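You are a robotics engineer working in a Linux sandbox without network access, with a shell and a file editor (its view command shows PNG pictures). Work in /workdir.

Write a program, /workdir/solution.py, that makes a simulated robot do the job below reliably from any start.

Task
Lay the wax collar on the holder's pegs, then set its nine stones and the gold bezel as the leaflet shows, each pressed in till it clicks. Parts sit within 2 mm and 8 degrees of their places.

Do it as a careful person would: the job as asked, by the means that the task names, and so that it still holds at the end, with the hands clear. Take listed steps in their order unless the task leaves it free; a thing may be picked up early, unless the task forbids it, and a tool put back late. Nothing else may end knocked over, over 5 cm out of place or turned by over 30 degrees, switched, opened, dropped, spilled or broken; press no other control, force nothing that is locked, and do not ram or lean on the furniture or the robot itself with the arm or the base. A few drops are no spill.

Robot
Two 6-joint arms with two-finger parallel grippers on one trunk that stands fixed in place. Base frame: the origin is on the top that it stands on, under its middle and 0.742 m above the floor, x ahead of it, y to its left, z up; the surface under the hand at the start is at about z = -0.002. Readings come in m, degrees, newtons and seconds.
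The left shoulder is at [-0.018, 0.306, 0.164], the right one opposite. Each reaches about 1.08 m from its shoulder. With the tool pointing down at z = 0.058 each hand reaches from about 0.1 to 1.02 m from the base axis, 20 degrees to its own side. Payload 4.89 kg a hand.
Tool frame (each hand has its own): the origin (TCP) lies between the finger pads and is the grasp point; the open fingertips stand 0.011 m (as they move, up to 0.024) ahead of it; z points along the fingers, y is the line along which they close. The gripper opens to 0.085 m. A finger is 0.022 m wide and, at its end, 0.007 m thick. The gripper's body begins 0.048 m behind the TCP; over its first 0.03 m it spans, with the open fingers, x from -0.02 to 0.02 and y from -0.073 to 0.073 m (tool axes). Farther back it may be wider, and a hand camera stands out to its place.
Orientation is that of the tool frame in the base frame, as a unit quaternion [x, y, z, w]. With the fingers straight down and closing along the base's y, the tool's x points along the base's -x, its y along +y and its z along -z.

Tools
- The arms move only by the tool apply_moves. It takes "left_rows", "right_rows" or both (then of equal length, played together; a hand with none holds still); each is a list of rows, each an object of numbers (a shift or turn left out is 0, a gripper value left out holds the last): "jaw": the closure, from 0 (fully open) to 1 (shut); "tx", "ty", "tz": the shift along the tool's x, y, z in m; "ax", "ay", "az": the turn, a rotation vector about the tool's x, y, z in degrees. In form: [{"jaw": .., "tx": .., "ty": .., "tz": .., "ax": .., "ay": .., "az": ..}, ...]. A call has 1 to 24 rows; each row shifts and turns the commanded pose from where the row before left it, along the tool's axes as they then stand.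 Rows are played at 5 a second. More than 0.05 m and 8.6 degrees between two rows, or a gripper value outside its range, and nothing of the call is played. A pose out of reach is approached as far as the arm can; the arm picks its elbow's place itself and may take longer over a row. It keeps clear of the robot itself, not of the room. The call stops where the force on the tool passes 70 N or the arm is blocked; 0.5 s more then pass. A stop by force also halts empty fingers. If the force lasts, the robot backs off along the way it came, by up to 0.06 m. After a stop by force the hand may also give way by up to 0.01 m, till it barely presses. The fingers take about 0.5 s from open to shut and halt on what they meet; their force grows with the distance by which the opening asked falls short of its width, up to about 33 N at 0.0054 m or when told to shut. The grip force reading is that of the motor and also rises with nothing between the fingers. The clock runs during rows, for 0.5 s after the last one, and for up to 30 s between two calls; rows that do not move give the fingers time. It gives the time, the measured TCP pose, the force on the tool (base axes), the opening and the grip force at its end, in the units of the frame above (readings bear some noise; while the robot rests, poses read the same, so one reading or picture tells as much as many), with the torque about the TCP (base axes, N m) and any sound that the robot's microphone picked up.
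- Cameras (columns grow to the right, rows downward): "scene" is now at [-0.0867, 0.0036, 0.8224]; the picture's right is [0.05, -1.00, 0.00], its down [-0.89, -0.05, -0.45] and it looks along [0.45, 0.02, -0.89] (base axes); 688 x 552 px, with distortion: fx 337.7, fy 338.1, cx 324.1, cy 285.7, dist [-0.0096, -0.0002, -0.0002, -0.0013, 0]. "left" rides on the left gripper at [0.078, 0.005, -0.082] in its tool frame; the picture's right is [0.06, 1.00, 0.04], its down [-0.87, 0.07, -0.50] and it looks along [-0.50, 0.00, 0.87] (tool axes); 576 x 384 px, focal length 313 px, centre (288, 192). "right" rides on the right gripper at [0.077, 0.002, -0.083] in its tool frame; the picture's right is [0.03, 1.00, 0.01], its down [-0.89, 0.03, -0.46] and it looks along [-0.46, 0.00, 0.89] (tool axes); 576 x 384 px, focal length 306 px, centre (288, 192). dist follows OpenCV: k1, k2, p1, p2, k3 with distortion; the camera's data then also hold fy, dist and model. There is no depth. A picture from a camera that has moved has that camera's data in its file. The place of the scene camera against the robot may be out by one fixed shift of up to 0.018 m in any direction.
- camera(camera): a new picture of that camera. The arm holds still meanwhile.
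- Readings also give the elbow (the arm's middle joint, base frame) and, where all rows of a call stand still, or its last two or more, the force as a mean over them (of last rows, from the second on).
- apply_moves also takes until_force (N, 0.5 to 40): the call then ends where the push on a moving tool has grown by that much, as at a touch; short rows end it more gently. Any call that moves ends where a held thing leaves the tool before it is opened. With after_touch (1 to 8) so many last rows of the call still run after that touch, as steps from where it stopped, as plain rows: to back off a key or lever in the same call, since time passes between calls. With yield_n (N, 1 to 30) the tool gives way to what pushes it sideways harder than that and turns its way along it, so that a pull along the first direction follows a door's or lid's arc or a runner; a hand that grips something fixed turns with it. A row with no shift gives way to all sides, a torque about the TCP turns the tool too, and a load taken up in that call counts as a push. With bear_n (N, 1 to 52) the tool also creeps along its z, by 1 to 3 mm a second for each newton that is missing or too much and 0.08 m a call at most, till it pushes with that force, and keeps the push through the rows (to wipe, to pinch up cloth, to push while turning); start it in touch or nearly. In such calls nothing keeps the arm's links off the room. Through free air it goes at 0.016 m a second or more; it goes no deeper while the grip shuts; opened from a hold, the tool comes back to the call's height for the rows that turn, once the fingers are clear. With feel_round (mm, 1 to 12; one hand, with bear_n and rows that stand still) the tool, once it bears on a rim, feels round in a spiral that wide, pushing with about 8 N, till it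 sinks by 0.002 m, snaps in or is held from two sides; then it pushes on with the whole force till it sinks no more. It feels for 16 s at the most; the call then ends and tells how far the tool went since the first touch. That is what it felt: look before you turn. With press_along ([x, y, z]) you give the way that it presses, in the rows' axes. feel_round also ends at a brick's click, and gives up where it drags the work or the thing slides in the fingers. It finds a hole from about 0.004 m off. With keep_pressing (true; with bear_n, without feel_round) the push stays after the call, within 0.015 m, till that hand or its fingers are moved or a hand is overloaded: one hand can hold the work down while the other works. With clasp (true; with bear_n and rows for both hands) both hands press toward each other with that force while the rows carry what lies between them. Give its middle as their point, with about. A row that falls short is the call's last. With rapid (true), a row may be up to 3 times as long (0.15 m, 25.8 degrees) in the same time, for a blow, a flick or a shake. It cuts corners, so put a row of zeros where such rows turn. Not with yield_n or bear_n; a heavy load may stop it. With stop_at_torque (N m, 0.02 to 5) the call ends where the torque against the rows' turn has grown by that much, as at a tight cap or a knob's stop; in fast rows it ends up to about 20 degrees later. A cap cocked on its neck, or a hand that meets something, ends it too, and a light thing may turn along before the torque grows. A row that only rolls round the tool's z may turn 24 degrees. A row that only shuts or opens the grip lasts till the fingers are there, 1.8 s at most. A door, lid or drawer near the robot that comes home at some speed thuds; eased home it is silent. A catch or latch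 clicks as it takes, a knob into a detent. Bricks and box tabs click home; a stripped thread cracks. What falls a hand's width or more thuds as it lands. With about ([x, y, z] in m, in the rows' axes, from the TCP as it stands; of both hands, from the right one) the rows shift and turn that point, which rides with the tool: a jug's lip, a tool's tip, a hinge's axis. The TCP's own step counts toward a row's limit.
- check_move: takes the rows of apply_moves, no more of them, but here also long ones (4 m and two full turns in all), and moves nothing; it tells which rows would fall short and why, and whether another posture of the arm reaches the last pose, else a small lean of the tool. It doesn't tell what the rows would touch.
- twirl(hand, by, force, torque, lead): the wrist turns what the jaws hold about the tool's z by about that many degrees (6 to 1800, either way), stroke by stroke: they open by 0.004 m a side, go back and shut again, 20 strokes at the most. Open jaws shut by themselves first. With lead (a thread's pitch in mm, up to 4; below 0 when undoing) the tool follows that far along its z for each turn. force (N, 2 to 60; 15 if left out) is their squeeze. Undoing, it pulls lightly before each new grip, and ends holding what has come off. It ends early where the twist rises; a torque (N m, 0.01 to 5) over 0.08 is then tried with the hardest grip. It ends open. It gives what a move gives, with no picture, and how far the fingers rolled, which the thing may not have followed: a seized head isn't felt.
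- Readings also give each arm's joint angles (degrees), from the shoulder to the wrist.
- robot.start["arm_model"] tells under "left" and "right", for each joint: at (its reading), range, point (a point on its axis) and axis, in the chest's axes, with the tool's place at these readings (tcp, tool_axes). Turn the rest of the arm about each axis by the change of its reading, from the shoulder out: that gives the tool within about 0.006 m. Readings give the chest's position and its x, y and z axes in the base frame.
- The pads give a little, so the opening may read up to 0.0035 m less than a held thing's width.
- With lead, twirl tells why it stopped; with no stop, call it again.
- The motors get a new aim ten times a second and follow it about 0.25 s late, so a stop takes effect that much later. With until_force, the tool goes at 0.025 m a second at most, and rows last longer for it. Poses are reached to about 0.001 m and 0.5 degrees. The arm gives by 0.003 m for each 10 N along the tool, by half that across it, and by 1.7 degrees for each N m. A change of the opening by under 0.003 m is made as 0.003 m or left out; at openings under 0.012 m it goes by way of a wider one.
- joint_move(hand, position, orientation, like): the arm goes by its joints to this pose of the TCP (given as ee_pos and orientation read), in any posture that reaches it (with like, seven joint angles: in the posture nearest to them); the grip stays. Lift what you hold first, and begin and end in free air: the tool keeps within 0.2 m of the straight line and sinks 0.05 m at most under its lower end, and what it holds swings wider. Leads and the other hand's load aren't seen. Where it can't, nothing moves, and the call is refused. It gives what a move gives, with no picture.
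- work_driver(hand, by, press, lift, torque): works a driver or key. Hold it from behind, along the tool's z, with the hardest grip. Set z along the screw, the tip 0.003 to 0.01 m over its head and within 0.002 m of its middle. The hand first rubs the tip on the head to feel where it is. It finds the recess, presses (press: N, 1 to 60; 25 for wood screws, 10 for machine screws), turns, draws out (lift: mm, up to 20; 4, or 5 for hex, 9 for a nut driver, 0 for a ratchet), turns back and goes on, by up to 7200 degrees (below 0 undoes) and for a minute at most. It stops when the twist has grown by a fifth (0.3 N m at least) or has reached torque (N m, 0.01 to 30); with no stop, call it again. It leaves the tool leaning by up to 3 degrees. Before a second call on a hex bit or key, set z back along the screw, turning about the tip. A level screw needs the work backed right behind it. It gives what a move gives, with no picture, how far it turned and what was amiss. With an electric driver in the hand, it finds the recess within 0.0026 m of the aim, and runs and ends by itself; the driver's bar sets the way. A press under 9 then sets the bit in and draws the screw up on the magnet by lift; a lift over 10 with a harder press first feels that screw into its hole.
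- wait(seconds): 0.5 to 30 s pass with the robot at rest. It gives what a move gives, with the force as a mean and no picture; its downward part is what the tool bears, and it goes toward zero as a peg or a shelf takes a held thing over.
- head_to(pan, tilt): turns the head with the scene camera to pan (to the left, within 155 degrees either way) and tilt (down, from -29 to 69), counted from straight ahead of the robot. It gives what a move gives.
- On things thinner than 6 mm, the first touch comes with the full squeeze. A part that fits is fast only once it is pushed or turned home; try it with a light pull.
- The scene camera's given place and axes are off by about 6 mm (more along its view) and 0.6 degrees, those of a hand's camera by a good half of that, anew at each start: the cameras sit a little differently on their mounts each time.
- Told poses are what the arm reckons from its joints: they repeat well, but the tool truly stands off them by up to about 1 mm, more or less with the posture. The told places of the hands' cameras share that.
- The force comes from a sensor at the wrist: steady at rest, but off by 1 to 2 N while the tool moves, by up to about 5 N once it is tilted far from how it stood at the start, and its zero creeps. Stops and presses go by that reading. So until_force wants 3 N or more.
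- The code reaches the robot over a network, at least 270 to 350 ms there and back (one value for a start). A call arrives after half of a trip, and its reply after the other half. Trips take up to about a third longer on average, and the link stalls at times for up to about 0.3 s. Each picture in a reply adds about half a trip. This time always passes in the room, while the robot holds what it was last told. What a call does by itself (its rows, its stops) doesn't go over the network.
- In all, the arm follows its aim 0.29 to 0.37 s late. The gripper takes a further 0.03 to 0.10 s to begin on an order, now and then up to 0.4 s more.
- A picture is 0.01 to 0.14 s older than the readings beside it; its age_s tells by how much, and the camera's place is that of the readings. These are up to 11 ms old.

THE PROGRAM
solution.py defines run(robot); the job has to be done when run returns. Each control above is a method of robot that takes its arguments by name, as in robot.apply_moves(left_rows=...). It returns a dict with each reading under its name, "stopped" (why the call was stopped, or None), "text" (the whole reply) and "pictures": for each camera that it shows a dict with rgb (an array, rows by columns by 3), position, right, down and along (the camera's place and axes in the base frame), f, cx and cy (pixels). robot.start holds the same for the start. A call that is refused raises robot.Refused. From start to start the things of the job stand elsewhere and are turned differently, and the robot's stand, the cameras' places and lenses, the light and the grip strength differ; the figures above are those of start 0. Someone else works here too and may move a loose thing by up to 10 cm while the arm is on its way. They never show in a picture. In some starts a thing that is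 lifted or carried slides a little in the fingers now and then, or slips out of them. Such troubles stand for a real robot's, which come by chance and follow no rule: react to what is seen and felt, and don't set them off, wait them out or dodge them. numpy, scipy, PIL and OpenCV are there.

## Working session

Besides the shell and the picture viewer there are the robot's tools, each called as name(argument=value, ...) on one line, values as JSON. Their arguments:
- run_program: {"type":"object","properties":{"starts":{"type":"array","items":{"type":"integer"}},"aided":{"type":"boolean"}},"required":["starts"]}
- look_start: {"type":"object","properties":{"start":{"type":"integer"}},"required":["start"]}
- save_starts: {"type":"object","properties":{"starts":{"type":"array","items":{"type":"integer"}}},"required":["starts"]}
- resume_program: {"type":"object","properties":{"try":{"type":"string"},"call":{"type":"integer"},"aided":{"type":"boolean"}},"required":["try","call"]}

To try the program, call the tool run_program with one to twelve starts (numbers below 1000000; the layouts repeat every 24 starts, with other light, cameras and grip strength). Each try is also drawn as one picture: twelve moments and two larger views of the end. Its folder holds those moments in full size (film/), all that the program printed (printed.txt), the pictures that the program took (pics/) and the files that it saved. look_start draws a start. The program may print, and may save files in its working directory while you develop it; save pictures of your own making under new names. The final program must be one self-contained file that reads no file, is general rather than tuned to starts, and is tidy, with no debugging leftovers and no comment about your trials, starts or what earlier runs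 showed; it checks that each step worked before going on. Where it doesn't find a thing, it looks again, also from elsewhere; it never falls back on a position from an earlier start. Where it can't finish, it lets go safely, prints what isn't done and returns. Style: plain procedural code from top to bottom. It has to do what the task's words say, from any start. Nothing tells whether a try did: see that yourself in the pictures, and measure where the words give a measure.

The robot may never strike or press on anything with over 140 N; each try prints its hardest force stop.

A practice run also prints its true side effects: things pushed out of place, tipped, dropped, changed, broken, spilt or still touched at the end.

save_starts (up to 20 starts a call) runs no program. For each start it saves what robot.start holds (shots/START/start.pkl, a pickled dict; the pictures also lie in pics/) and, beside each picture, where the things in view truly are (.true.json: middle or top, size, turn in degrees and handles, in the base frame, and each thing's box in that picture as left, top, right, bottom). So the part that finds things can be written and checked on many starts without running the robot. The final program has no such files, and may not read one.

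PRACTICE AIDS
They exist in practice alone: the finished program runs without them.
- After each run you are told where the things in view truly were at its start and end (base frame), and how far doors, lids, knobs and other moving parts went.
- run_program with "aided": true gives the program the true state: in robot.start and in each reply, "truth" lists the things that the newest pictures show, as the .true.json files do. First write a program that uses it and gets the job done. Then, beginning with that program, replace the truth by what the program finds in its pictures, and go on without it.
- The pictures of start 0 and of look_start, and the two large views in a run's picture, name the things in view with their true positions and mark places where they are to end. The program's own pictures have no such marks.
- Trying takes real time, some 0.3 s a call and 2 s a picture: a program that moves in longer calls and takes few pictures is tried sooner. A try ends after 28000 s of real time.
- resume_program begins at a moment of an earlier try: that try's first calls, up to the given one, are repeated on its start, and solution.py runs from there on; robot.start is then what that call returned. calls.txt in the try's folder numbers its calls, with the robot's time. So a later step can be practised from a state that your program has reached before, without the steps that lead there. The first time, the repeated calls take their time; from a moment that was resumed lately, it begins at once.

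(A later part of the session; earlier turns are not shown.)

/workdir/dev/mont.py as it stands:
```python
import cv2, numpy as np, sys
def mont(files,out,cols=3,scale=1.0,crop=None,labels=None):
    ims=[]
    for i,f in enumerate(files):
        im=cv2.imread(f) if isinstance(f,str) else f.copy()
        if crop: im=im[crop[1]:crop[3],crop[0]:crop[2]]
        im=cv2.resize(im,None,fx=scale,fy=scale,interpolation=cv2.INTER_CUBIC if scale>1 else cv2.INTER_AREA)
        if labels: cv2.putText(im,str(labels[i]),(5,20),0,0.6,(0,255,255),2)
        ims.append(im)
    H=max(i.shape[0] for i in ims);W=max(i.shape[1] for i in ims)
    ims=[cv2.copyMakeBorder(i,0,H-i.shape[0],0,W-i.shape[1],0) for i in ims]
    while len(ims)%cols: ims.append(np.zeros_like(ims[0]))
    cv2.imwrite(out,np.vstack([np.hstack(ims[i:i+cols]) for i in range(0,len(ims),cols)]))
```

```bash
cd /workdir; cat src/4_see.py src/5_fit.py
```

```text
# ---------------------------------------------------------------- pictures

def view_of(hand, picture, tool, opening, other_tool):
    """A picture with its camera, and a mask of where the robot isn't in it."""
    axes = np.array([picture[name] for name in ('right', 'down', 'along')]).T
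    rgb = np.asarray(picture['rgb'], np.float32)
    view = dict(hand=hand, rgb=rgb, tool=tool, f=picture['f'], centre=np.array([picture['cx'], picture['cy']]) - 0.5,
                told=pose(np.array(picture['position']) * 1000, Rotation.from_matrix(axes).as_matrix()),
                smooth=cv2.GaussianBlur(rgb, (0, 0), 1.0), free=np.ones(rgb.shape[:2], np.float32))
    for box in finger_boxes(opening, 1.5):
        cover(view['free'], view, apply(tool, box))
    upper, _ = arm_balls(hand, tool) or (POLE, None)
    for *place, radius in np.vstack([POLE, upper, *(arm_balls(OTHER[hand], other_tool) or ())]):
        cover(view['free'], view, place + 1.15 * radius * BALL)
    return view


BALL = unit(np.array([[x, y, z] for x in (-1, 0, 1) for y in (-1, 0, 1) for z in (-1, 0, 1)], float))


def camera_of(view):
    return view['told'] @ BODY['mount'][view['hand']]


def pixels(view, seen):
    """Where points that are given in the camera's frame lie in the picture."""
    return np.clip(seen[..., :2] / np.maximum(seen[..., 2:], 1e-3) * view['f'] + view['centre'], -9999, 9999)


def project(view, points):
    return pixels(view, apply(inverse(camera_of(view)), points))


def sample(image, places):
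    """The image at these pixel places; zero outside it."""
    grid = np.asarray(places, np.float32).reshape(len(places), -1, 2)
    return cv2.remap(image, grid, None, cv2.INTER_LINEAR).reshape(places.shape[:-1] + image.shape[2:])


def cover(mask, view, points):
    """Blanks in a mask what the hull of these points hides."""
    seen = apply(inverse(camera_of(view)), points)
    if seen[:, 2].min() > 5:
        cv2.fillConvexPoly(mask, cv2.convexHull(np.rint(pixels(view, seen)).astype(np.int32)), 0)


def hue_of(rgb):
    """The logs of red and of blue over green; grey is zero."""
    logs = np.log(rgb + 6)
    return logs[..., ::2] - logs[..., 1:2]


TABLE_RGB = np.array([85, 103, 113], np.float32)
TABLE_HUE = hue_of(TABLE_RGB)


def white_balance(views):
    """The gains that turn the commonest colour into the table's."""
    colours = np.vstack([view['smooth'][::4, ::4][view['free'][::4, ::4] > 0] for view in views])
    hues = hue_of(colours)
    counts, edges, _ = np.histogram2d(*hues.T, 100, [[-1, 1], [-1, 1]])
    peak = np.unravel_index(cv2.GaussianBlur(counts, (0, 0), 1.5).argmax(), counts.shape)
    return TABLE_RGB / np.median(colours[length(hues - edges[list(peak)] - 0.01) < 0.06], axis=0)


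def colours_at(view, points):
    """At these points the hue, the log of the brightness against the table's, and whether they are seen."""
    places = project(view, points)
    rgb = sample(view['smooth'], places) * BODY['gains'][view['hand']]
    light = np.log((rgb.mean(axis=-1) + 6) / (TABLE_RGB.mean() + 6))
    return hue_of(rgb), light, sample(view['free'], places) > 0.99


def behind_leaflet(view, points):
    """Which of these points the leaflet hides."""
    eye = camera_of(view)[:3, 3]
    corners = np.array([[x, y, z] for x, z in ((-0.005, 0), (0.23, 0.66), (0.47, 0)) for y in (-0.51, 0.51)])
    corners = apply(ROOM['leaflet'], corners * ROOM['leaflet width'])
    level = points[..., 2].mean()
    shadow = eye + (corners - eye) * (eye[2] - level) / np.maximum(eye[2] - corners[:, 2:], 10)
    outline = cv2.convexHull(shadow[:, :2].astype(np.float32))[:, 0]
    inward = (np.roll(outline, -1, axis=0) - outline) @ [[0, 1], [-1, 0]]
    return (points[..., :2] @ inward.T > (outline * inward).sum(axis=1)).all(axis=-1)


def likeness(hue, wanted, strictness=1.5):
    """From 0 for grey and other colours to 1 for the wanted colour."""
    along = hue @ wanted
    across = hue @ (-wanted[1], wanted[0])
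    return np.clip((along - strictness * np.abs(across)) / np.dot(wanted, wanted), 0, 1)


def looks_bare(hue, light):
    """The table's blue, or the dark grey of the flat plates on it."""
    return (length(hue - TABLE_HUE) < 0.12) | ((length(hue - TABLE_HUE / 4) < 0.2) & (light < -0.25))


def looks_white(hue, light):
    return (length(hue - (0.03, -0.05)) < 0.17) & (light > 0.0)


# ---------------------------------------------------------------- the map of the table

MAP_CELL = 2.0
MAP = np.dstack(np.meshgrid(np.arange(-90, 810, MAP_CELL), np.arange(-720, 720, MAP_CELL), [0.0], indexing='ij'))


def map_value(values, points):
    cells = np.rint((points[..., :2] - MAP[0, 0, :2]) / MAP_CELL).astype(int)
    cells = np.clip(cells, 0, np.array(values.shape) - 1)
    return values[cells[..., 0], cells[..., 1]]


def level(height):
    """The map's points at this height over the table."""
    return MAP + (ROOM['table'] + height) * UP


def mosaic(views, points, measure, leaflet_hides=True):
    """The mean of measure(hue, light) at these points, over the views that show them."""
    total = count = 0
    for view in views:
        hue, light, seen = colours_at(view, points)
        if leaflet_hides:
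            seen &= ~behind_leaflet(view, points)
        total, count = total + measure(hue, light) * seen, count + seen
    return (total / np.maximum(count, 1)).astype(np.float32)


def best_match(values, outside, radius, yaws, height):
    """Finds a shape on the map, given the distance of points from it. Gives its contrast and its pose."""
    steps = np.arange(-radius // MAP_CELL, 1 - (-radius // MAP_CELL)) * MAP_CELL
    patch = np.dstack(np.meshgrid(steps, steps, [0.0], indexing='ij'))
    best = (-np.inf, None)
    for yaw in yaws:
        distance = outside(patch @ turn(z=yaw))
        inner, rim = distance < 0, (distance > 0) & (distance < 12)
        scores = cv2.filter2D(values, -1, inner / inner.sum() - rim / rim.sum(), borderType=cv2.BORDER_CONSTANT)
        cell = np.unravel_index(scores.argmax(), scores.shape)
        if scores[cell] > best[0]:
            best = (scores[cell], pose(MAP[cell] + (ROOM['table'] + height) * UP, turn(z=yaw)))
    return best


def find_leaflet(views):
    """Finds the leaflet by the long white edge of its near foot."""
    def outside(points):
        return np.where((np.abs(points[..., 1]) < 170) & (points[..., 0] < 9), -points[..., 0], np.inf)

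    def papery(hue, light):
        return 0.5 * looks_white(hue, light) + 0.5 * ~looks_bare(hue, light)

    contrast, foot = best_match(mosaic(views, level(0), papery, False), outside, 180, np.arange(-40.0, 41.0), 0)
    if contrast < 0.55:
        return False
    along = np.arange(-400, 401)
    face = np.array([[(z / 2.75, y, z) for y in along] for z in range(6, 60, 3)])
    filled = mosaic(views, apply(foot, face), looks_bare, False).mean(axis=0) < 0.45
    runs, _ = ndimage.label(ndimage.binary_closing(filled, np.ones(15)) | (np.abs(along) < 100))
    ends = along[runs == runs[400]][[0, -1]]
    ROOM['leaflet'], ROOM['leaflet width'] = foot @ pose((0, ends.mean(), 0)), np.ptp(ends) + 4.0
    return True


def spot_holder(views):
    """The holder's rough pose: the wooden board, turned so that its reddish bed lies right."""
    def outside(points):
        return box_distance([np.abs(points[..., k]) - BOARD_HALF[k] * ROOM['scale'] for k in (0, 1)])

    top = BOARD_HEIGHT + BED_HEIGHT
    wood = mosaic(views, level(BOARD_HEIGHT), lambda hue, _: likeness(hue, (0.25, -0.35), 0.5))
    contrast, middle = best_match(wood, outside, 150, np.arange(0, 180, 3.0), top)
    red = mosaic(views, level(top), lambda hue, _: hue[..., 0])
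    bed = ARC_RADIUS * ROOM['scale'] * radial(np.linspace(-80, 80, 40))
    ways = [middle @ pose(axes=turn(z=yaw)) @ pose((0, -BOARD_MIDDLE[1] * ROOM['scale'], 0)) for yaw in (0, 180)]
    return max(ways, key=lambda way: map_value(red, apply(way, bed)).mean()) if contrast > 0.5 else None


def collar_half_width(angles):
    share = (np.asarray(angles) / COLLAR_ANGLE) ** 2
    return 18.3 - 11.7 * share + 2.0 * share ** 2


def spot_collar(views, height=16):
    """The collar's rough pose, from its green crescent."""
    def outside(points):
        x, y = points[..., 0] / ROOM['scale'], points[..., 1] / ROOM['scale'] - 55
        angle = np.abs(np.degrees(np.arctan2(x, -y)))
        across = np.abs(np.hypot(x, y) - ARC_RADIUS) - collar_half_width(np.minimum(angle, 85))
        return np.maximum(across, 1.5 * (angle - 85))

    green = mosaic(views, level(height), lambda hue, _: likeness(hue, (-0.45, -0.22), 0.8))
    contrast, middle = best_match(green, outside, 120, np.arange(0, 360, 3.0), height)
    return middle @ pose((0, 55 * ROOM['scale'], 0)) if contrast > 0.3 else None


def disc(diameter):
    return cv2.getStructuringElement(cv2.MORPH_ELLIPSE, (int(diameter) | 1,) * 2)


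def map_clutter(views, collar):
    """Maps the distance from whatever else is bulky: from what hides a wide patch of table in most views."""
    bulky = mosaic(views, level(0), lambda hue, light: ~looks_bare(hue, light)) > 0.6
    bulky &= holder_distance(level(0)) > 25
    known = [(apply(collar, (0, -55, 0)), 130), ((0, 0), 100), (HUB, 140), (HUB * (1, -1, 1), 140)]
    for middle, radius in known:
        bulky &= length(MAP[..., :2] - middle[:2]) > radius
    bulky = cv2.morphologyEx(bulky.astype(np.uint8), cv2.MORPH_CLOSE, disc(40 / MAP_CELL))
    bulky = cv2.morphologyEx(bulky, cv2.MORPH_OPEN, disc(56 / MAP_CELL)) > 0
    bulky[-1] = True
    blue = mosaic(views, level(0), lambda hue, _: length(hue - TABLE_HUE) < 0.12)
    on_table = blue[np.abs(MAP[:, 0, 0] - 300) < 150].mean(axis=0) > 0.6
    ROOM['open'] = ndimage.distance_transform_edt(ndimage.median_filter(blue, 3) > 0.6) * MAP_CELL
    ROOM['wall'] = max(OWN_WIDTH, MAP[0, on_table, 1].max(initial=0) - 55)
    ROOM['clutter'] = (ndimage.distance_transform_edt(~bulky) - ndimage.distance_transform_edt(bulky)) * MAP_CELL


def around(values, radius):
    """For each cell the values on a circle round it, sorted."""
    shifts = np.rint(radius * radial(np.arange(0, 360, 30))[:, :2]).astype(int)
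    return np.sort([np.roll(values, shift, (0, 1)) for shift in shifts], axis=0)


def spot_parts(views, name, points):
    """The places on a grid of points where something of this part's colour and size lies, the likeliest first."""
    def colour(hue, light):
        if part['hue'] is None:
            return light + 1 - 2.5 * np.clip(length(hue) - 0.08, 0, 0.4)
        return likeness(hue, part['hue'], 1.0 if part['dome'] else 0.5)

    part = PARTS[name]
    cell = length(points[0, 1] - points[0, 0]) / ROOM['scale']
    small, large = np.array(part['half']) / cell
    values = mosaic(views, points, colour)
    outside = around(cv2.GaussianBlur(values, (0, 0), 1.5 / cell), 1.15 * large + 6 / cell)[-4]
    if part['dome']:
        scores = cv2.GaussianBlur(values, (0, 0), 0.45 * small) - outside
    else:
        ring = around(cv2.dilate(values, disc(5 / cell)), (small + large) / 2 - 1.4 / cell)[1:7].mean(axis=0)
        scores = cv2.GaussianBlur(ring - np.maximum(outside, cv2.blur(values, (3, 3))), (0, 0), 1.5 / cell)
    bare = mosaic(views, points, lambda hue, light: 0.4 + 0.6 * looks_bare(hue, light))
    scores *= around(bare, 1.15 * large + 6 / cell)[3:9].mean(axis=0)
    x, y, _ = np.moveaxis(apply(inverse(ROOM['holder']['right']), points) / ROOM['scale'], -1, 0)
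    on_tab = np.maximum(np.abs(np.abs(x) - TAB_MIDDLE[0]), np.abs(y - TAB_MIDDLE[1])) < TAB_HALF
    peaks = (scores == cv2.dilate(scores, disc(3 * large))) & (scores > 0.12) & ~(on_tab & (part['hue'] is None))
    peaks &= map_value(ROOM['clutter'], points) > -6
    return sorted(zip(scores[peaks].tolist(), points[peaks]), key=lambda found: -found[0])


# ---------------------------------------------------------------- fitting outlines to pictures
#
# An outline function gives, for an eye in the thing's own frame, pieces of the thing's outline:
# points, their tangents, points that show the thing's colour, and how much mere shading counts.

def polygon_edges(corners, spacing, ends=0.04):
    """Points along an anticlockwise line through corners, with their tangents and outward normals."""
    points, tangents = [], []
    for start, end in zip(corners, corners[1:]):
        count = max(1, round(length(end - start) / spacing))
        shares = ends + (1 - 2 * ends) * (np.arange(count) + 0.5) / count
        points.append(start + shares[:, None] * (end - start))
        tangents.append(np.tile(unit(end - start), (count, 1)))
    return np.vstack(points), np.vstack(tangents), np.cross(np.vstack(tangents), UP)


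def bed_edges():
    arc = radial(np.linspace(-BED_ANGLE, BED_ANGLE, 60))
    return polygon_edges(np.vstack([BED_OUTER * arc, BED_INNER * arc[::-1], BED_OUTER * arc[:1]]), 5)


def board_edges():
    corners = BOARD_MIDDLE + BOARD_HALF * np.array([(-1, -1), (1, -1), (1, 1), (-1, 1), (-1, -1)])
    return polygon_edges(np.c_[corners, np.full(5, -BED_HEIGHT)], 7)


def collar_edges():
    angles = np.linspace(-COLLAR_ANGLE + 1, COLLAR_ANGLE - 1, 75)
    width = collar_half_width(angles)[:, None]
    lines = [(ARC_RADIUS + width) * radial(angles), ((ARC_RADIUS - width) * radial(angles))[::-1]]
    lines += [peg + EYELET_RADIUS * radial(np.linspace(62, 298, 17) - 10 * np.sign(peg[0])) for peg in PEGS]
    return [np.vstack(column) for column in zip(*(polygon_edges(line, 5) for line in lines))]


BED_EDGES, BOARD_EDGES, COLLAR_EDGES = bed_edges(), board_edges(), collar_edges()


def holder_outline(eye):
    points, tangents, normals = BED_EDGES
    slant = ((eye - points) * normals).sum(axis=1) / eye[2]
    sharp = (slant < 0) | (slant > 0.2)
    bed = (points[sharp], tangents[sharp], points, 1.0)
    points, tangents, normals = BOARD_EDGES
    slant, steep = unit(np.c_[((eye - points) * normals).sum(axis=1), eye[2] - points[:, 2]]).T[..., None]
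    drop = np.where(slant > 0, BOARD_HEIGHT - BOARD_ROUNDING, BOARD_ROUNDING) + BOARD_ROUNDING * slant
    return [bed, (points + BOARD_ROUNDING * (steep - 1) * normals - drop * UP, tangents, points - 6 * normals, 0.15)]


def collar_outline(eye):
    points, tangents, normals = COLLAR_EDGES
    facing = ((eye - points) * normals).sum(axis=1, keepdims=True) > 0
    return [(points - facing * COLLAR_THICKNESS * UP, tangents, points - 2 * normals, 0.15)]


def part_corners(name):
    """Points whose hull is the part."""
    part = PARTS[name]
    ring = radial(np.arange(0, 360, 9))
    if part['repeat'] == 90:
        ring = np.array([(x * a, y * b, 0) for x in (1, -1) for y in (1, -1) for a, b in ((1, 0.8), (0.8, 1))])
    ring = ring * (*part['half'], 0)
    return np.vstack([ring] + [ring * np.cos(rise) + (part['wall'] + part['dome'] * np.sin(rise)) * UP
                               for rise in (0, 0.4, 0.8, 1.2)])


def part_outline(name):
    """The outline function of a part."""
    def outline(eye):
        along = unit(corners.mean(axis=0) - eye)
        flat = (corners - eye) @ np.linalg.svd(along[None])[2][1:].T / ((corners - eye) @ along)[:, None]
        hull = cv2.convexHull(flat.astype(np.float32), returnPoints=False)[:, 0]
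        hull = np.r_[hull, hull[0]]
        way = np.r_[0, np.cumsum(length(np.diff(flat[hull], axis=0)))]
        points, ahead = (np.stack([np.interp((np.arange(48) + start) / 48 * way[-1], way, axis)
                                   for axis in corners[hull].T], axis=1) for start in (0.5, 0.55))
        return [(points, unit(ahead - points), inner, 0.2)]

    corners = part_corners(name)
    inner = corners * (0.6, 0.6, 1) if PARTS[name]['dome'] else corners[40:80] * (0.91, 0.91, 0.9)
    return outline


def find_edges(view, places, normals, blend, reach):
    """Along each normal, where the blended colour changes most, and by how much."""
    offsets = np.arange(-reach - 2, reach + 2.1, 0.5)
    lines = places[:, None] + offsets[:, None] * normals[:, None]
    aside = (normals @ [[0, 1], [-1, 0]])[:, None]
    profiles = np.mean([sample(view['rgb'], lines + k * aside) for k in (-1.5, -0.5, 0.5, 1.5)], axis=0)
    slopes = 2 * length(ndimage.gaussian_filter1d(profiles @ blend, 1.5, axis=1, order=1, mode='nearest'))
    best = slopes[:, 4:-4].argmax(axis=1) + 4
    before, peak, after = (slopes[np.arange(len(best)), best + k] for k in (-1, 0, 1))
    shift = np.clip(0.25 * (before - after) / np.minimum(before - 2 * peak + after, -1e-9), -0.5, 0.5)
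    return offsets[best] + shift, np.where(peak >= np.maximum(before, after), peak, 0)


def match_outline(view, outline, to_camera, reach):
    """For the outline's points in view: the points, their edges in the picture, the normals, and which are sharp."""
    matches = []
    for points, tangents, inner, shading in outline(np.linalg.inv(to_camera)[:3, 3]):
        places, ahead, inner = (pixels(view, apply(to_camera, p)) for p in (points, points + 0.1 * tangents, inner))
        normals = unit(ahead - places) @ [[0, 1], [-1, 0]]
        colours = unit(np.vstack([sample(view['rgb'], inner)[sample(view['free'], inner) > 0.99], np.ones(3)]))
        own = unit(np.median(colours[np.ptp(colours, axis=1) >= np.median(np.ptp(colours, axis=1))], axis=0))
        offsets, strengths = find_edges(view, places, normals, np.eye(3) - (1 - shading) * np.outer(own, own), reach)
        seen = np.minimum(*(sample(view['free'], places + k * normals) for k in (-2, 2))) > 0.99
        matches.append([column[seen] for column in
                        (points, places + offsets[:, None] * normals, normals, strengths > 1.0)])
    return [np.concatenate(column) for column in zip(*matches)]


def fit_outline(views, outline, guess, freedom, reaches=(6, 4, 3, 2, 2), pivot=np.zeros(3)):
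    """Moves a thing from its guessed pose till its outline lies on the edges in the views.

    freedom holds the spread allowed to its shift (3) and its turn about pivot (3), and may go on with
    that of the scale (1) and of the camera's place on its mount (6). Each picture may also be off by
    a part of a pixel. The result's 'match' is the share of the outline that lies on an edge.
    """
    def moved(x):
        return guess @ pose(pivot) @ step_pose(x) @ pose(-pivot)

    def to_camera(k, x):
        size = np.diag([ROOM['scale'] + x[6]] * 3 + [1])
        return inverse(camera_of(views[k]) @ step_pose(x[7:])) @ moved(x) @ size

    def misses(x):
        return np.concatenate([((pixels(views[k], apply(to_camera(k, x), points)) + x[13 + 2 * k:15 + 2 * k] - edges)
                                * normals).sum(axis=1) for k, (points, edges, normals, _) in enumerate(matches)])

    spread = np.r_[freedom, np.zeros(13 - len(freedom)), np.full(2 * len(views), 0.4)]
    basis = np.diag(spread)[spread > 0]
    amounts = np.zeros(len(basis))
    for reach in reaches:
        x = amounts @ basis
        matches = [match_outline(view, outline, to_camera(k, x), reach) for k, view in enumerate(views)]
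        sharp = np.concatenate([match[3] for match in matches])
        before = left = misses(x)
        slopes = np.stack([(misses(x + 0.001 * row) - before) / 0.001 for row in basis], axis=1)
        for softness in (reach, reach / 2, reach / 4, reach / 5):
            weighted = slopes.T * 3 * sharp / (1 + (left / softness) ** 2)
            change = np.linalg.solve(weighted @ slopes + np.eye(len(basis)), -weighted @ before - amounts)
            left = before + slopes @ change
        amounts = amounts + change
    x = amounts @ basis
    return dict(pose=moved(x), scale=ROOM['scale'] + x[6], mount=step_pose(x[7:]),
                match=(sharp * np.exp(-left ** 2)).sum() / max(len(left), 12 * len(views)))
```

```bash
cd /workdir; cat src/6_look.py src/7_job.py
```

```text
# ---------------------------------------------------------------- looking for things

def take_view(hand):
    picture = BODY['robot'].camera(camera=hand)['pictures'][hand]
    view = view_of(hand, picture, tool_now(hand), opening_now(hand), tool_now(OTHER[hand]))
    BODY['camera'][hand] = inverse(view['tool']) @ camera_of(view)
    return view


def use_hand(hand):
    if not park(OTHER[hand]):
        raise RuntimeError(f'the {OTHER[hand]} arm cannot be taken out of the way')
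    BODY['working'] = hand


def look_at(hand, point, distance, yaw, pitch):
    """A view of a point, taken as nearly as there is room for from this distance and way; None if there is none."""
    use_hand(hand)
    if opening_now(hand) > 3:
        open_to(hand, 0)
    changes = [(more, turned, leaned) for more in (0, 35, 80, 150) for turned in range(-180, 180, 20)
               for leaned in (0, -15, 15, -30, 30)]
    tries = 0
    for more, turned, leaned in sorted(changes, key=lambda change: np.abs(change) @ (1, 1, 4)):
        sight = apply(BODY['camera'][hand], np.linspace(0, distance + more, 8)[:, None] * (0, -0.2, 1))
        axes = pointing_down(yaw + turned, pitch + leaned)
        goal = pose(point - axes @ sight[-1], axes)
        if goal[2, 3] > ROOM['table'] + 60 and fits(hand, goal, 0, [sight[:-2]]):
            if travel(hand, goal):
                return take_view(hand)
            tries += 1
            if tries > 12:
                break
    return None


def sweep(count):
    """Views of the whole table by both hands. They are taken from other places each time."""
    views = []
    for hand in (BODY['working'], OTHER[BODY['working']]):
        use_hand(hand)
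        open_to(hand, 0 if count % 2 else FULL_OPENING)
        for x, y, z, pitch in ((340, 150, 260, 3), (420, 350, 340, 8), (340, 330, 250, 35), (290, 130, 250, 38)):
            axes = pointing_down(SIDE[hand] * (0, 35, -35)[count % 3], pitch)
            goals = [pose((x, -SIDE[hand] * (y - inward), z), axes) for inward in (0, 40, 80, 130)]
            if any(fits(hand, goal, opening_now(hand)) and travel(hand, goal) for goal in goals):
                views.append(take_view(hand))
    return views


def survey():
    """Finds the leaflet, the holder and the collar roughly, and maps the rest. Gives the views and the collar."""
    views = []
    for count in range(3):
        views += sweep(count)
        for hand in SIDE:
            BODY['gains'][hand] = white_balance([view for view in views if view['hand'] == hand])
        if find_leaflet(views):
            holder, collar = spot_holder(views), spot_collar(views)
            if holder is not None and collar is not None:
                ROOM['holder'] = {hand: holder for hand in SIDE}
                map_clutter(views, collar)
                return views, collar
    raise RuntimeError('the leaflet, the holder or the collar is nowhere to be seen')


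def measure_holder(hand):
    """Measures the holder as this hand knows it, and with it how the hand's camera truly sits."""
    views = []
    for offset in (0, 30, -30):
        holder = ROOM['holder'][hand]
        for yaw, pitch in ((-80, 38), (-80, -5), (0, -12), (0, 42), (80, -5), (80, 38)):
            view = look_at(hand, apply(holder, (0, -55, 0)), 200, yaw_of(holder) + 90 + yaw + offset, pitch)
            views += [view] if view else []
        if len(views) < 4:
            continue
        rough = fit_outline(views, holder_outline, holder, (8, 8, 6, 0, 0, 4, 0.01, 0.3, 0.3, 1), (14, 12, 10, 8))
        fit = fit_outline(views, holder_outline, rough['pose'], (8, 8, 8, 0, 0, 4, 0.04, 2, 2, 5, 0.3, 0.3, 0.3),
                          (8, 6, 4, 3, 2, 2))
        if fit['match'] > 0.75:
            BODY['mount'][hand] = BODY['mount'][hand] @ fit['mount']
            ROOM['holder'][hand], ROOM['scale'] = fit['pose'], fit['scale']
            ROOM['table'] = fit['pose'][2, 3] - (BED_HEIGHT + BOARD_HEIGHT) * fit['scale']
            return views
    raise RuntimeError('the holder could not be measured')


def locate_collar(hand, rough):
    """The collar's pose from two close views of where it was; None if they don't show it well."""
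    middle = apply(rough, (0, -55, 0))
    yaw = wrapped(yaw_of(rough) - yaw_of(tool_now(hand)), 180) + yaw_of(tool_now(hand))
    views = list(filter(None, (look_at(hand, middle, 200, yaw + turned, -3) for turned in (-70, 70))))
    if not views:
        return None
    guesses = [rough, spot_collar(views, rough[2, 3] - ROOM['table'])]
    results = [fit_outline(views, collar_outline, guess, (8, 8, 8, 6, 6, 5), (12, 10, 8, 6, 4, 3, 2, 2),
                           np.array([0, -65, 0])) for guess in guesses if guess is not None]
    best = max(results, key=lambda fit: fit['match'])
    return best['pose'] if best['match'] > 0.6 else None


def resting_level(points):
    """These points, set to about the height of a stone's middle that lies there."""
    points = points * (1, 1, 0) + ROOM['table'] * UP
    tops = np.array([BOARD_HEIGHT, BOARD_HEIGHT + BED_HEIGHT + COLLAR_THICKNESS]) * ROOM['scale']
    ground = np.max([top * (holder_distance(points + (top - 1) * UP) < 0) for top in tops], axis=0)
    return points + (np.maximum(ground, 2.5) + 5)[..., None] * UP


def note_sightings(views, names, points):
    """Adds to the places where loose parts seem to lie."""
    points = resting_level(points)
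    for name in names:
        for score, place in spot_parts(views, name, points)[:6]:
            if all(length((place - known)[:2]) > 9 for known in ROOM['ruled out'][name]):
                ROOM['sightings'][name] = [sighting for sighting in ROOM['sightings'][name]
                                           if length((place - sighting[1])[:2]) > 12] + [(score, place)]


def patch_round(place, radius):
    steps = np.arange(-radius, radius, 1.0)
    return np.dstack(np.meshgrid(steps, steps, [0.0], indexing='ij')) + place


def middle_of(name):
    return PARTS[name]['wall'] * 0.6 * ROOM['scale'] * UP


def fit_part(views, name, place):
    """The best fit of a part that lies about here, whether upright, on its side or upside down."""
    def fit(yaw, tilt, leeway):
        guess = pose(place, turn(z=yaw) @ turn(y=tilt)) @ pose(-middle_of(name))
        return fit_outline(views, outline, guess, (3, 3, 4, leeway, leeway, 30 * bool(repeat)), (8, 6, 4, 3, 2, 2),
                           middle_of(name))

    repeat, outline = PARTS[name]['repeat'], part_outline(name)
    upright = max((fit(yaw, 0, 0) for yaw in range(0, repeat or 1, 30)), key=lambda result: result['match'])
    tipped = max((fit(yaw, tilt, 25) for tilt, turns in ((25, 90), (90, 45), (170, 90))
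                  for yaw in range(0, 360, turns)), key=lambda result: result['match'])
    return tipped if tipped['match'] > upright['match'] + 0.08 and tilt_of(tipped['pose']) > 9 else upright


def hand_for(place):
    """The hand that has the most room to take something there; the working one if it has enough."""
    def room(hand):
        counts = [sum(fits(hand, pose(place, pointing_down(yaw, pitch)) @ pose((0, 0, -24)), 20, room=-10)
                      for yaw in range(0, 360, 30)) for pitch in (0, -20, 20)]
        return min(counts[0], 9), sum(counts) * (counts[0] < 9), hand == BODY['working']

    return max(SIDE, key=room)


def check_sighting(name, place):
    """Looks closely at a place. Gives the hand, the part's pose and the view from above, or None."""
    hand = hand_for(place)
    above = look_at(hand, place, 170, yaw_of(tool_now(hand)), 15)
    if above is None:
        return None
    spots = [spot for _, spot in spot_parts([above], name, resting_level(patch_round(place, 70)))
             if length((spot - place)[:2]) < 30
             and all(length((spot - known)[:2]) > 9 for known in ROOM['ruled out'][name])]
    if not spots:
        wider = look_at(hand, place, 280, yaw_of(above['tool']) + 90, 15)
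        note_sightings([above, wider or above], [name], patch_round(place, 190))
        return None
    views = [above]
    for turned, pitch in ((0, -25), (90, -20), (180, -20)):
        view = look_at(hand, spots[0], 165, yaw_of(above['tool']) + turned, pitch)
        views += [view] if view else []
        fit = fit_part(views, name, spots[0])
        if not 0.4 < fit['match'] < 0.7:
            break
    if fit['match'] < 0.55:
        ROOM['ruled out'][name].append(spots[0])
        note_sightings(views[-1:], [name], patch_round(place, 140))
        return None
    return hand, fit['pose'], above


def find_part(name):
    """Checks the likeliest places for a loose part, and searches the table anew when there is none left."""
    for count, least in enumerate((0.3, 0.22, 0.15, 0.12)):
        if count:
            views = sweep(count)
            for view in views:
                note_sightings([view], [name], MAP)
            note_sightings(views, [name], MAP)
        for _ in range(6):
            ROOM['sightings'][name].sort(key=lambda sighting: sighting[0])
            if ROOM['sightings'][name] and ROOM['sightings'][name][-1][0] > least:
                found = check_sighting(name, ROOM['sightings'][name].pop()[1])
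                if found:
                    return found
    return None


# ---------------------------------------------------------------- the collar

def lower_until_touch(hand, goal, beyond, force=3):
    """Lowers the tool slowly to a pose and so far beyond it. Gives how far above that pose it ends."""
    glide(hand, raised(goal, -beyond), 1.5, until_force=force)
    return tool_now(hand)[2, 3] - goal[2, 3]


def let_go(hand, by=6.0):
    open_to(hand, opening_now(hand) + by)
    BODY['load'] = []
    glide(hand, raised(BODY['aim'][hand], 30), 8.0)


def collar_place(hand):
    return raised(ROOM['holder'][hand], COLLAR_THICKNESS * ROOM['scale'])


def collar_points(collar):
    return [apply(collar, COLLAR_EDGES[0][::4] * ROOM['scale'])]


def collar_grips(collar):
    """The hands and the collar's poses in them with which it can be both taken and laid, the best first."""
    grips = []
    for angle in (0, 8, -8, 16, -16):
        for hand in (BODY['working'], OTHER[BODY['working']]):
            for yaw in (0, 180):
                grip = inverse(pose(ARC_RADIUS * ROOM['scale'] * radial(angle) + 19 * UP, pointing_down(angle + yaw)))
                tools = [raised(place @ inverse(grip), lift) for place in (collar, collar_place(hand)) for lift in (0, 60)]
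                if all(fits(hand, tool, 46, room=-2) for tool in tools):
                    grips.append((hand, grip))
    return grips


def grip_lightly(hand, width):
    """Closes the fingers a little further each time till they just bear, since a firm grip dents the wax."""
    for squeeze in np.arange(0.5, 2.6, 0.25):
        open_to(hand, width - squeeze)
        if reading(hand, 'gripper_force') > 1.2:
            return True
        open_to(hand, width + 4)
    return False


def carry_collar(hand, collar, grip):
    """Takes the collar and lowers it over the pegs. Gives the pose in which it is likely to lie now."""
    width = 38.3 * ROOM['scale']
    goal = collar @ inverse(grip)
    open_to(hand, width + 6)
    if not (travel(hand, raised(goal, 25), [goal]) and glide(hand, raised(goal, 6), 8.0)):
        return collar
    pivot = inverse(grip)[:3, 3] * (1, 1, 0)
    fit = fit_outline([take_view(hand)], collar_outline, collar, (0.3, 0.3, 0.3, 0.2, 0.2, 0.2), (3, 2, 2), pivot)
    if fit['match'] < 0.35 or lower_until_touch(hand, goal, 1.5) > 2.2 or not grip_lightly(hand, width):
        let_go(hand, 3.0)
        return collar
    grip = inverse(tool_now(hand)) @ collar
    BODY['load'] = collar_points(grip)
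    glide(hand, raised(BODY['aim'][hand], 16), 3.0)
    for _ in range(4):
        arrived = travel(hand, raised(collar_place(hand) @ inverse(grip), 20), stride=20.0)
        fit = fit_outline([take_view(hand)], collar_outline, tool_now(hand) @ grip, (0.6, 0.6, 0.4, 2, 2, 1), pivot=pivot)
        if reading(hand, 'gripper_force') < 0.6 and fit['match'] < 0.4:
            break
        if arrived:
            if fit['match'] > 0.4:
                grip = inverse(tool_now(hand)) @ fit['pose']
            goal = collar_place(hand) @ inverse(grip)
            glide(hand, raised(goal, 14), 5.0)
            lower_until_touch(hand, goal, 0.5)
            break
    else:
        lower_until_touch(hand, BODY['aim'][hand], tool_now(hand)[2, 3] - ROOM['table'])
    collar = tool_now(hand) @ grip
    let_go(hand, 8.0)
    return pose(np.minimum(collar[:3, 3], (np.inf, np.inf, collar_place(hand)[2, 3])), turn(z=yaw_of(collar)))


def lay_collar(rough):
    """Lays the collar on the pegs, again if a look shows that it doesn't sit. Gives its pose on the holder."""
    for attempt in range(10):
        grips = collar_grips(rough)
        hand = grips[0][0] if grips else hand_for(apply(rough, (0, -ARC_RADIUS, 0)))
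        collar = locate_collar(hand, rough)
        if collar is None:
            spotted = spot_collar(sweep(attempt))
            rough = rough if spotted is None else spotted
            continue
        marks = np.vstack([PEGS, ARC_RADIUS * radial(0)]) * ROOM['scale']
        off = inverse(collar_place(hand)) @ collar
        if length(apply(off, marks) - marks).max() < 1.6:
            return pose(off[:3, 3] * (1, 1, 0), turn(z=yaw_of(off)))
        grips = [grip for taker, grip in collar_grips(collar) if taker == hand]
        rough = carry_collar(hand, collar, grips[attempt % min(2, len(grips))]) if grips else collar
    raise RuntimeError('the collar does not sit on the pegs')


# ---------------------------------------------------------------- the stones and the bezel

def holding(hand):
    return opening_now(hand) > 5 and reading(hand, 'gripper_force') > 5


def width_across(name, grip):
    """The width between the fingers of a part that has this pose in the tool frame."""
    return np.ptp(apply(grip, part_corners(name) * ROOM['scale'])[:, 1])


def ready_to_set(name, grip):
    """Whether a part that is held so can be set with the fingers clear of its rim and its neighbours."""
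    lengthwise = abs(grip[1, 1]) > 0.9 or name != 'small oval stone'
    return lengthwise and tilt_of(grip) > 170 and abs(apply(grip, middle_of(name))[0]) < 4.5


def part_grips(hand, name, lying, above):
    """The tool poses in which a part can be taken, the best first.

    A part that isn't upright is taken in a corner of the pads, its dome toward the camera,
    so that the hand can lean over and stand it on its foot.
    """
    middle = apply(lying, middle_of(name))
    ground = apply(lying, part_corners(name) * ROOM['scale'])[:, 2].min()
    if tilt_of(lying) < 5:
        yaws = yaw_of(lying) + np.arange(0, 360, 90 if PARTS[name]['repeat'] else 15)
        ways = [(yaw, pitch, shift, 3.6) for yaw in yaws for pitch, shift in
                ((0, 0), (0, 3), (0, -3), (0, 7), (0, -7), (12, 0), (-12, 0), (25, -5), (-25, 5))]
    else:
        yaw = np.degrees(np.arctan2(-lying[1, 2], -lying[0, 2]))
        low = max(1.5, middle[2] - ground - 3)
        ways = [(yaw, 0, -6, low), (yaw, 20, -6, low), (yaw + 180, 0, 0, low), (yaw + 180, 20, -5, low)]
    grips = []
    for number, (yaw, pitch, shift, low) in enumerate(ways):
        tool = pose((*middle[:2], ground + low), pointing_down(yaw, pitch))
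        width = width_across(name, inverse(tool) @ lying)
        tool = tool @ pose((-shift, 0, -fingertip(width)))
        if not all(fits(hand, raised(tool, lift), width + 7, room=-1) for lift in (0, 30, 60)):
            continue
        soles = np.array([[(x, sign * (width / 2 + y), fingertip(width)) for x in range(-12, 13, 2)]
                          for y in range(3, 13) for sign in (1, -1)])
        hue, light, _ = colours_at(above, apply(tool, soles))
        clear = looks_bare(hue, light if ground > ROOM['table'] + 3 else 0 * light)
        gap = room_gap(hand, tool, np.vstack(finger_boxes(width + 7)))
        cost = (60 * min(1 - clear.mean(), 0.3) + 20 * np.exp(-gap / 1.5) + np.exp(-gap / 10) + abs(shift) / 2
                + abs(pitch) / 10 + abs(posture_of(hand, tool) - posture_of(hand, tool_now(hand)))[5] / 200
                + 8 * (not ready_to_set(name, inverse(tool) @ lying)) + 20 * number * (tilt_of(lying) >= 5))
        grips.append((cost, tool))
    return [tool for _, tool in sorted(grips, key=lambda grip: grip[0])]


def take_part(hand, name, lying, above):
    """Picks a part up. Gives its pose in the tool frame, or None."""
    for goal in part_grips(hand, name, lying, above)[:12]:
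        grip = inverse(goal) @ lying
        width = width_across(name, grip)
        if abs(opening_now(hand) - width - 7) > 1.5:
            open_to(hand, width + 7)
        if travel(hand, raised(goal, 22), [goal]):
            break
    else:
        return None
    freedom = (0.4, 0.4, 0.2, 0, 0, 1.5 * bool(PARTS[name]['repeat']))
    fit = fit_outline([take_view(hand)], part_outline(name), lying, freedom, (4, 3, 2, 2))
    if fit['match'] < 0.45:
        return None
    goal = fit['pose'] @ inverse(grip)
    if glide(hand, raised(goal, 9), 8.0) and lower_until_touch(hand, goal, 0) < 3:
        open_to(hand, 0)
        grip = inverse(tool_now(hand)) @ fit['pose']
        if abs(opening_now(hand) - width) < 3:
            glide(hand, raised(BODY['aim'][hand], 25), 8.0)
            return pose((0, -apply(grip, middle_of(name))[1], 0)) @ grip if holding(hand) else None
    let_go(hand)
    return None


def grip_as_seen(hand, name, grip):
    """The pose of the held part in the tool frame, put right if a picture shows that it has slid."""
    view, outline = take_view(hand), part_outline(name)
    guess = view['tool'] @ grip
    same = fit_outline([view], outline, guess, (0.15, 0.15, 0.15, 0.5, 0.5, 0.5), (2, 2), middle_of(name))
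    slid = fit_outline([view], outline, guess, (2, 2, 1, 8, 8, 5), (10, 8, 6, 4, 3, 2, 2), middle_of(name))
    return inverse(view['tool']) @ slid['pose'] if slid['match'] > max(0.55, same['match'] + 0.2) else grip


def press(hand, force, **options):
    """Presses straight down with this force. Tells whether something clicked."""
    play(hand, [{}] * 3, bear_n=force, press_along=(-tool_now(hand)[2, :3]).tolist(), **options)
    BODY['aim'][hand] = tool_now(hand)
    return 'snap' in str(BODY['reading'].get('heard'))


def press_in(hand, name, seat, angle, grip):
    """Brings the held part to its seat and presses it in. Tells whether it clicked."""
    repeat = PARTS[name]['repeat']
    across = (0 if repeat else angle) - yaw_of(inverse(grip))
    turns = np.arange(0, 360, repeat) if repeat else across + np.array([0, 180, 25, -25, 205, 155])
    seats = [seat @ pose(axes=turn(z=yaw)) for yaw in turns]

    def effort(way):
        roll = posture_of(hand, way[1] @ inverse(grip))[5] - posture_of(hand, tool_now(hand))[5]
        return abs(wrapped(way[0] - across, 180)) + abs(roll) / 20

    for _, seat in sorted(zip(turns, seats), key=effort):
        goal = seat @ inverse(grip)
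        if fits(hand, raised(goal, 12), opening_now(hand) + 6, room=8):
            if any(holding(hand) and travel(hand, raised(goal, 18), [goal], 30.0) for _ in range(2)):
                break
    else:
        return False
    for feel in (3, 4, 5):
        grip = grip_as_seen(hand, name, grip)
        goal = seat @ inverse(grip)
        if not (ready_to_set(name, grip) and glide(hand, raised(goal, 6), 8.0) and holding(hand)):
            return False
        height = lower_until_touch(hand, goal, 4)
        if height < 2.6 and (press(hand, 16) or press(hand, 26)):
            return True
        if height < 6 and holding(hand) and press(hand, 26, feel_round=feel):
            return True
        if tool_now(hand)[2, 3] - goal[2, 3] < 2.6 and holding(hand) and (press(hand, 38) or press(hand, 52)):
            return True
        glide(hand, raised(BODY['aim'][hand], 16), 5.0)
    return False


def put_down(hand, name, grip):
    """Stands the held part on open table, leaning the hand as far as that needs. Gives the place."""
    pitch = np.degrees(np.arctan2(grip[0, 2], -grip[2, 2]))
    pitch = min(pitch, 60) if pitch > -35 else 60 * (pitch < -140)
    points = level(0)[::8, ::8].reshape(-1, 3)
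    costs = length(points - ROOM['holder'][hand][:3, 3]) - 20 * np.minimum(map_value(ROOM['open'], points), 45)
    for place in points[np.argsort(costs)[:200:5]]:
        for turned in (0, 45, -45, 90, -90, 135, -135, 180):
            tool = pose(axes=pointing_down(yaw_of(tool_now(hand)) + turned, pitch))
            corners = apply(tool @ grip, part_corners(name) * ROOM['scale'])
            goal = pose(place - (*corners.mean(axis=0)[:2], corners[:, 2].min())) @ tool
            upright = pose(place + 25 * UP, pointing_down(0))
            if fits(hand, upright, 40, room=20) and fits(hand, goal, 40) and travel(hand, raised(goal, 12), [goal], 30.0):
                lower_until_touch(hand, goal, 5)
                let_go(hand, 8.0)
                return place + 5 * UP
            if not holding(hand):
                return resting_level(tool_now(hand)[:3, 3])
    raise RuntimeError(f'there is no room to put the {name} down')


def set_part(name, angle, collar):
    """Finds a part and sets it; takes it anew when it slips or isn't held well. Tells whether it clicked in."""
    for _ in range(10):
        found = find_part(name)
        if found is None:
            return False
        hand, lying, above = found
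        seat = collar_place(hand) @ collar @ pose(ARC_RADIUS * ROOM['scale'] * radial(angle))
        grip = take_part(hand, name, lying, above)
        if grip is None:
            place = apply(lying, middle_of(name))
        elif ready_to_set(name, grip) and press_in(hand, name, seat, angle, grip):
            let_go(hand, 5.0)
            ROOM['ruled out'][name].append(seat[:3, 3])
            return True
        else:
            place = put_down(hand, name, grip) if holding(hand) else resting_level(tool_now(hand)[:3, 3])
        ROOM['sightings'][name].append((9.0, place))
    return False


# ---------------------------------------------------------------- the job

def begin(robot):
    """Until the table has been seen, its far half counts as taken, and the arms keep within the robot's width."""
    BODY.clear()
    BODY.update(robot=robot, reading=robot.start, working='right', load=[], gains={}, camera={},
                mount={hand: np.eye(4) for hand in SIDE})
    BODY['aim'] = {hand: tool_now(hand) for hand in SIDE}
    ROOM.clear()
    ROOM.update({'table': -4.0, 'scale': 1.03, 'wall': OWN_WIDTH, 'leaflet': pose((380, 0, 0)), 'leaflet width': 2000.0,
                 'sightings': {name: [] for name in PARTS}, 'ruled out': {name: [] for name in PARTS}})
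    for hand in SIDE:
        glide(hand, raised(tool_now(hand), 100), 40.0)


def run(robot):
    begin(robot)
    to_do = [('wax collar', 0.0)] + STEPS
    try:
        views, rough = survey()
        for hand in (BODY['working'], OTHER[BODY['working']]):
            views += measure_holder(hand)
        note_sightings(views, PARTS, MAP)
        collar = lay_collar(rough)
        to_do.pop(0)
        while to_do and set_part(*to_do[0], collar):
            to_do.pop(0)
    except (RuntimeError, robot.Refused) as trouble:
        print('Stopped:', trouble)
    for hand in (BODY['working'], OTHER[BODY['working']]):
        park(hand)
    print('Not done: ' + ', '.join(name for name, _ in to_do) if to_do else 'The collar is laid and all parts clicked in.')
```

```bash
cd /workdir; cat dev/wrap.py dev/lib.py dev/build.py dev/traced.txt; wc -l runs/022_start0/trace.txt; ls runs/022_start0 | head -30
```

```text
# ======== development wrapper
import pickle as _pickle, traceback as _tb, time as _time
_run = run
class _Proxy:
    def __init__(s, r): s.r = r; s.Refused = r.Refused; s.start = r.start; s.log = [('start', {}, s.strip(r.start))]
    def strip(s, rep):
        rep = dict(rep); rep['pictures'] = {k: {a: b for a, b in p.items() if a != 'rgb'} for k, p in rep.get('pictures', {}).items()}; return rep
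    def __getattr__(s, name):
        def call(**kw):
            try: rep = getattr(s.r, name)(**kw)
            except s.Refused as e:
                s.log.append((name, kw, 'refused: %s' % e)); print('REFUSED', name, str(e)[:150]); raise
            s.log.append((name, kw, s.strip(rep))); return rep
        return call
_T = []
def _short(v):
    if isinstance(v, np.ndarray):
        if v.shape == (4, 4): return '<%.1f %.1f %.1f y%.1f t%.1f>' % (*v[:3, 3], yaw_of(v), min(tilt_of(v), 180 - tilt_of(v)))
        return str(v.round(2).tolist()) if v.size < 14 else '[..]'
    if isinstance(v, dict): return 'view' if 'rgb' in v else '{' + ' '.join('%s:%s' % (k, _short(x)) for k, x in v.items() if k != 'mount' or abs(x - np.eye(4)).max() > 0) + '}'
    if isinstance(v, (list, tuple)): return '(' + ' '.join(map(_short, v)) + ')' if len(v) < 7 else '(%d)' % len(v)
    if isinstance(v, (float, np.floating)): return '%.2f' % v
    return getattr(v, '__name__', str(v))
_depth = [0]
def _trace(name):
    f = globals().get(name)
    if f is None: return
    def g(*a, **k):
        if name == 'fit_outline' and _T and 'fit_part(' in _T[-1] and '->' not in _T[-1]: return f(*a, **k)
        i = len(_T); rb = BODY.get('robot')
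        _T.append('%4d %s%s(%s)' % (len(rb.log) if rb else 0, ' ' * _depth[0], name, ' '.join([_short(x) for x in (a[:3] if name == 'fit_outline' else a[:2] if name == 'travel' else a)] + ['%s=%s' % (q, _short(x)) for q, x in k.items() if q != 'pivot']))); _depth[0] += 1
        try: r = f(*a, **k)
        finally: _depth[0] -= 1
        _T[i] += ' -> ' + _short(r)
        if a and isinstance(a[0], str) and a[0] in SIDE and name in _MOVES:
            h = a[0]; R = BODY['reading']
            _T[i] += ' | %s F%s op%.1f g%.1f %s %s' % (_short(tool_now(h)), R[h + '_ft_force'], opening_now(h), R[h + '_gripper_force'], R.get('heard') or '', (R['stopped'] or '')[27:75])
        return r
    globals()[name] = g
_MOVES = ('travel', 'glide', 'open_to', 'feel_for_seat', 'press')
for _n in _MOVES + TRACED: _trace(_n)
def run(robot):
    p = _Proxy(robot); t = _time.process_time()
    try: _run(p)
    except Exception: print(_tb.format_exc()[-900:])
    _pickle.dump(p.log, open('log.pkl', 'wb')); open('trace.txt', 'w').write('\n'.join(_T) + '\n')
    _pickle.dump(({k: v for k, v in ROOM.items()}, {k: v for k, v in BODY.items() if k != 'robot'}), open('state.pkl', 'wb'))
    print('calls', len(p.log), 'pictures', sum(l[0] == 'camera' for l in p.log), 'snaps', sum(isinstance(l[2], dict) and 'snap' in str(l[2].get('heard')) for l in p.log), 'clock', BODY['reading']['clock'], 'cpu %.0f' % (_time.process_time() - t))
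import pickle,time,glob,sys,os,json
for _f in sorted(glob.glob('/workdir/src/[0-9]_*.py')): exec(compile(open(_f).read(),_f,'exec'))
np.set_printoptions(suppress=True,linewidth=220,precision=2)
sys.path.insert(0,'/workdir/dev')
from mont import mont
def tl(st,c): return pose(np.array(st[c+'_ee_pos'])*1e3,Rotation.from_quat(st[c+'_orientation']).as_matrix())
def reset():
    BODY.clear();ROOM.clear()
    BODY.update({'mount':{h:np.eye(4) for h in SIDE},'gains':{}});ROOM.update(table=-4.,scale=1.03)
def oldviews(run):
    V=[]
    for tag,c,r,st in pickle.load(open(f'/workdir/runs/{run}/log.pkl','rb')):
        if tag=='start' or c=='scene': continue
        v=view_of(c,r['pictures'][c],tl(st,c),st[c+'_opening']*1e3,tl(st,OTHER[c]));v['tag']=tag;v['truth']=r.get('truth');V.append(v)
    return V
def runname(s): return f'006_start{s}' if s<12 else f'007_start{s}'
def survey_of(s):
    reset();V=oldviews(runname(s))[:8]
    for h in SIDE: BODY['gains'][h]=white_balance([v for v in V if v['hand']==h])
    return V
def truths(s):
    T={}
    for tag,c,r,st in pickle.load(open(f'/workdir/runs/{runname(s)}/log.pkl','rb')):
        for t in r.get('truth',[]): T[t['name']+str(t['centre'])]=t
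    return list(T.values())
def bgr(v): return v['rgb'][...,::-1].astype(np.uint8).copy()
def cell(p): return tuple(((np.array(p)[:2]-MAP[0,0,:2])/MAP_CELL).round().astype(int)[::-1].tolist())
def runlog(run):
    """the logged calls of a run, with their pictures put back"""
    d=glob.glob(f'/workdir/runs/{run}')[0];L=pickle.load(open(d+'/log.pkl','rb'))
    files=sorted((f for f in glob.glob(d+'/pics/*.png') if not os.path.basename(f).startswith('000')),key=lambda f:int(os.path.basename(f).split('_')[0]))
    for l,f in zip([l for l in L if l[0]=='camera'],files):
        assert l[1]['camera'] in f
        l[2]['pictures'][l[1]['camera']]['rgb']=cv2.imread(f)[...,::-1].copy()
    return L
def runviews(run,state=True):
    reset();L=runlog(run);V=[];st=L[0][2]
    if state:
        r,b=pickle.load(open(glob.glob(f'/workdir/runs/{run}')[0]+'/state.pkl','rb'));ROOM.update(r);BODY.update(b)
    for i,(n,kw,r) in enumerate(L):
        if n=='apply_moves' and isinstance(r,dict): st=r
        if n=='camera':
            c=kw['camera'];v=view_of(c,r['pictures'][c],tl(st,c),st[c+'_opening']*1e3,tl(st,OTHER[c]));v['n']=i;v['truth']=r.get('truth');V.append(v)
    return V
import glob,sys
src=''.join(open(f).read() for f in sorted(glob.glob('/workdir/src/[0-9]_*.py'))).rstrip()+'\n'
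args=sys.argv[1:]
if 'final' not in args:
    for a in args: src+=open(a).read()
    src+='\nTRACED=%r\n'%(tuple(open('/workdir/dev/traced.txt').read().split()),)+open('/workdir/dev/wrap.py').read()
compile(src,'solution.py','exec');open('/workdir/solution.py','w').write(src);print(len(src.split('\n')),'lines')
find_leaflet spot_holder spot_collar measure_holder locate_collar look_at sweep fit_part check_sighting carry_collar lay_collar grip_lightly lower_until_touch take_part grip_as_seen press_in put_down set_part fit_outline spot_parts
607 runs/022_start0/trace.txt
calls.txt
film
film.png
log.pkl
pics
printed.txt
solution.py
state.pkl
trace.txt
```

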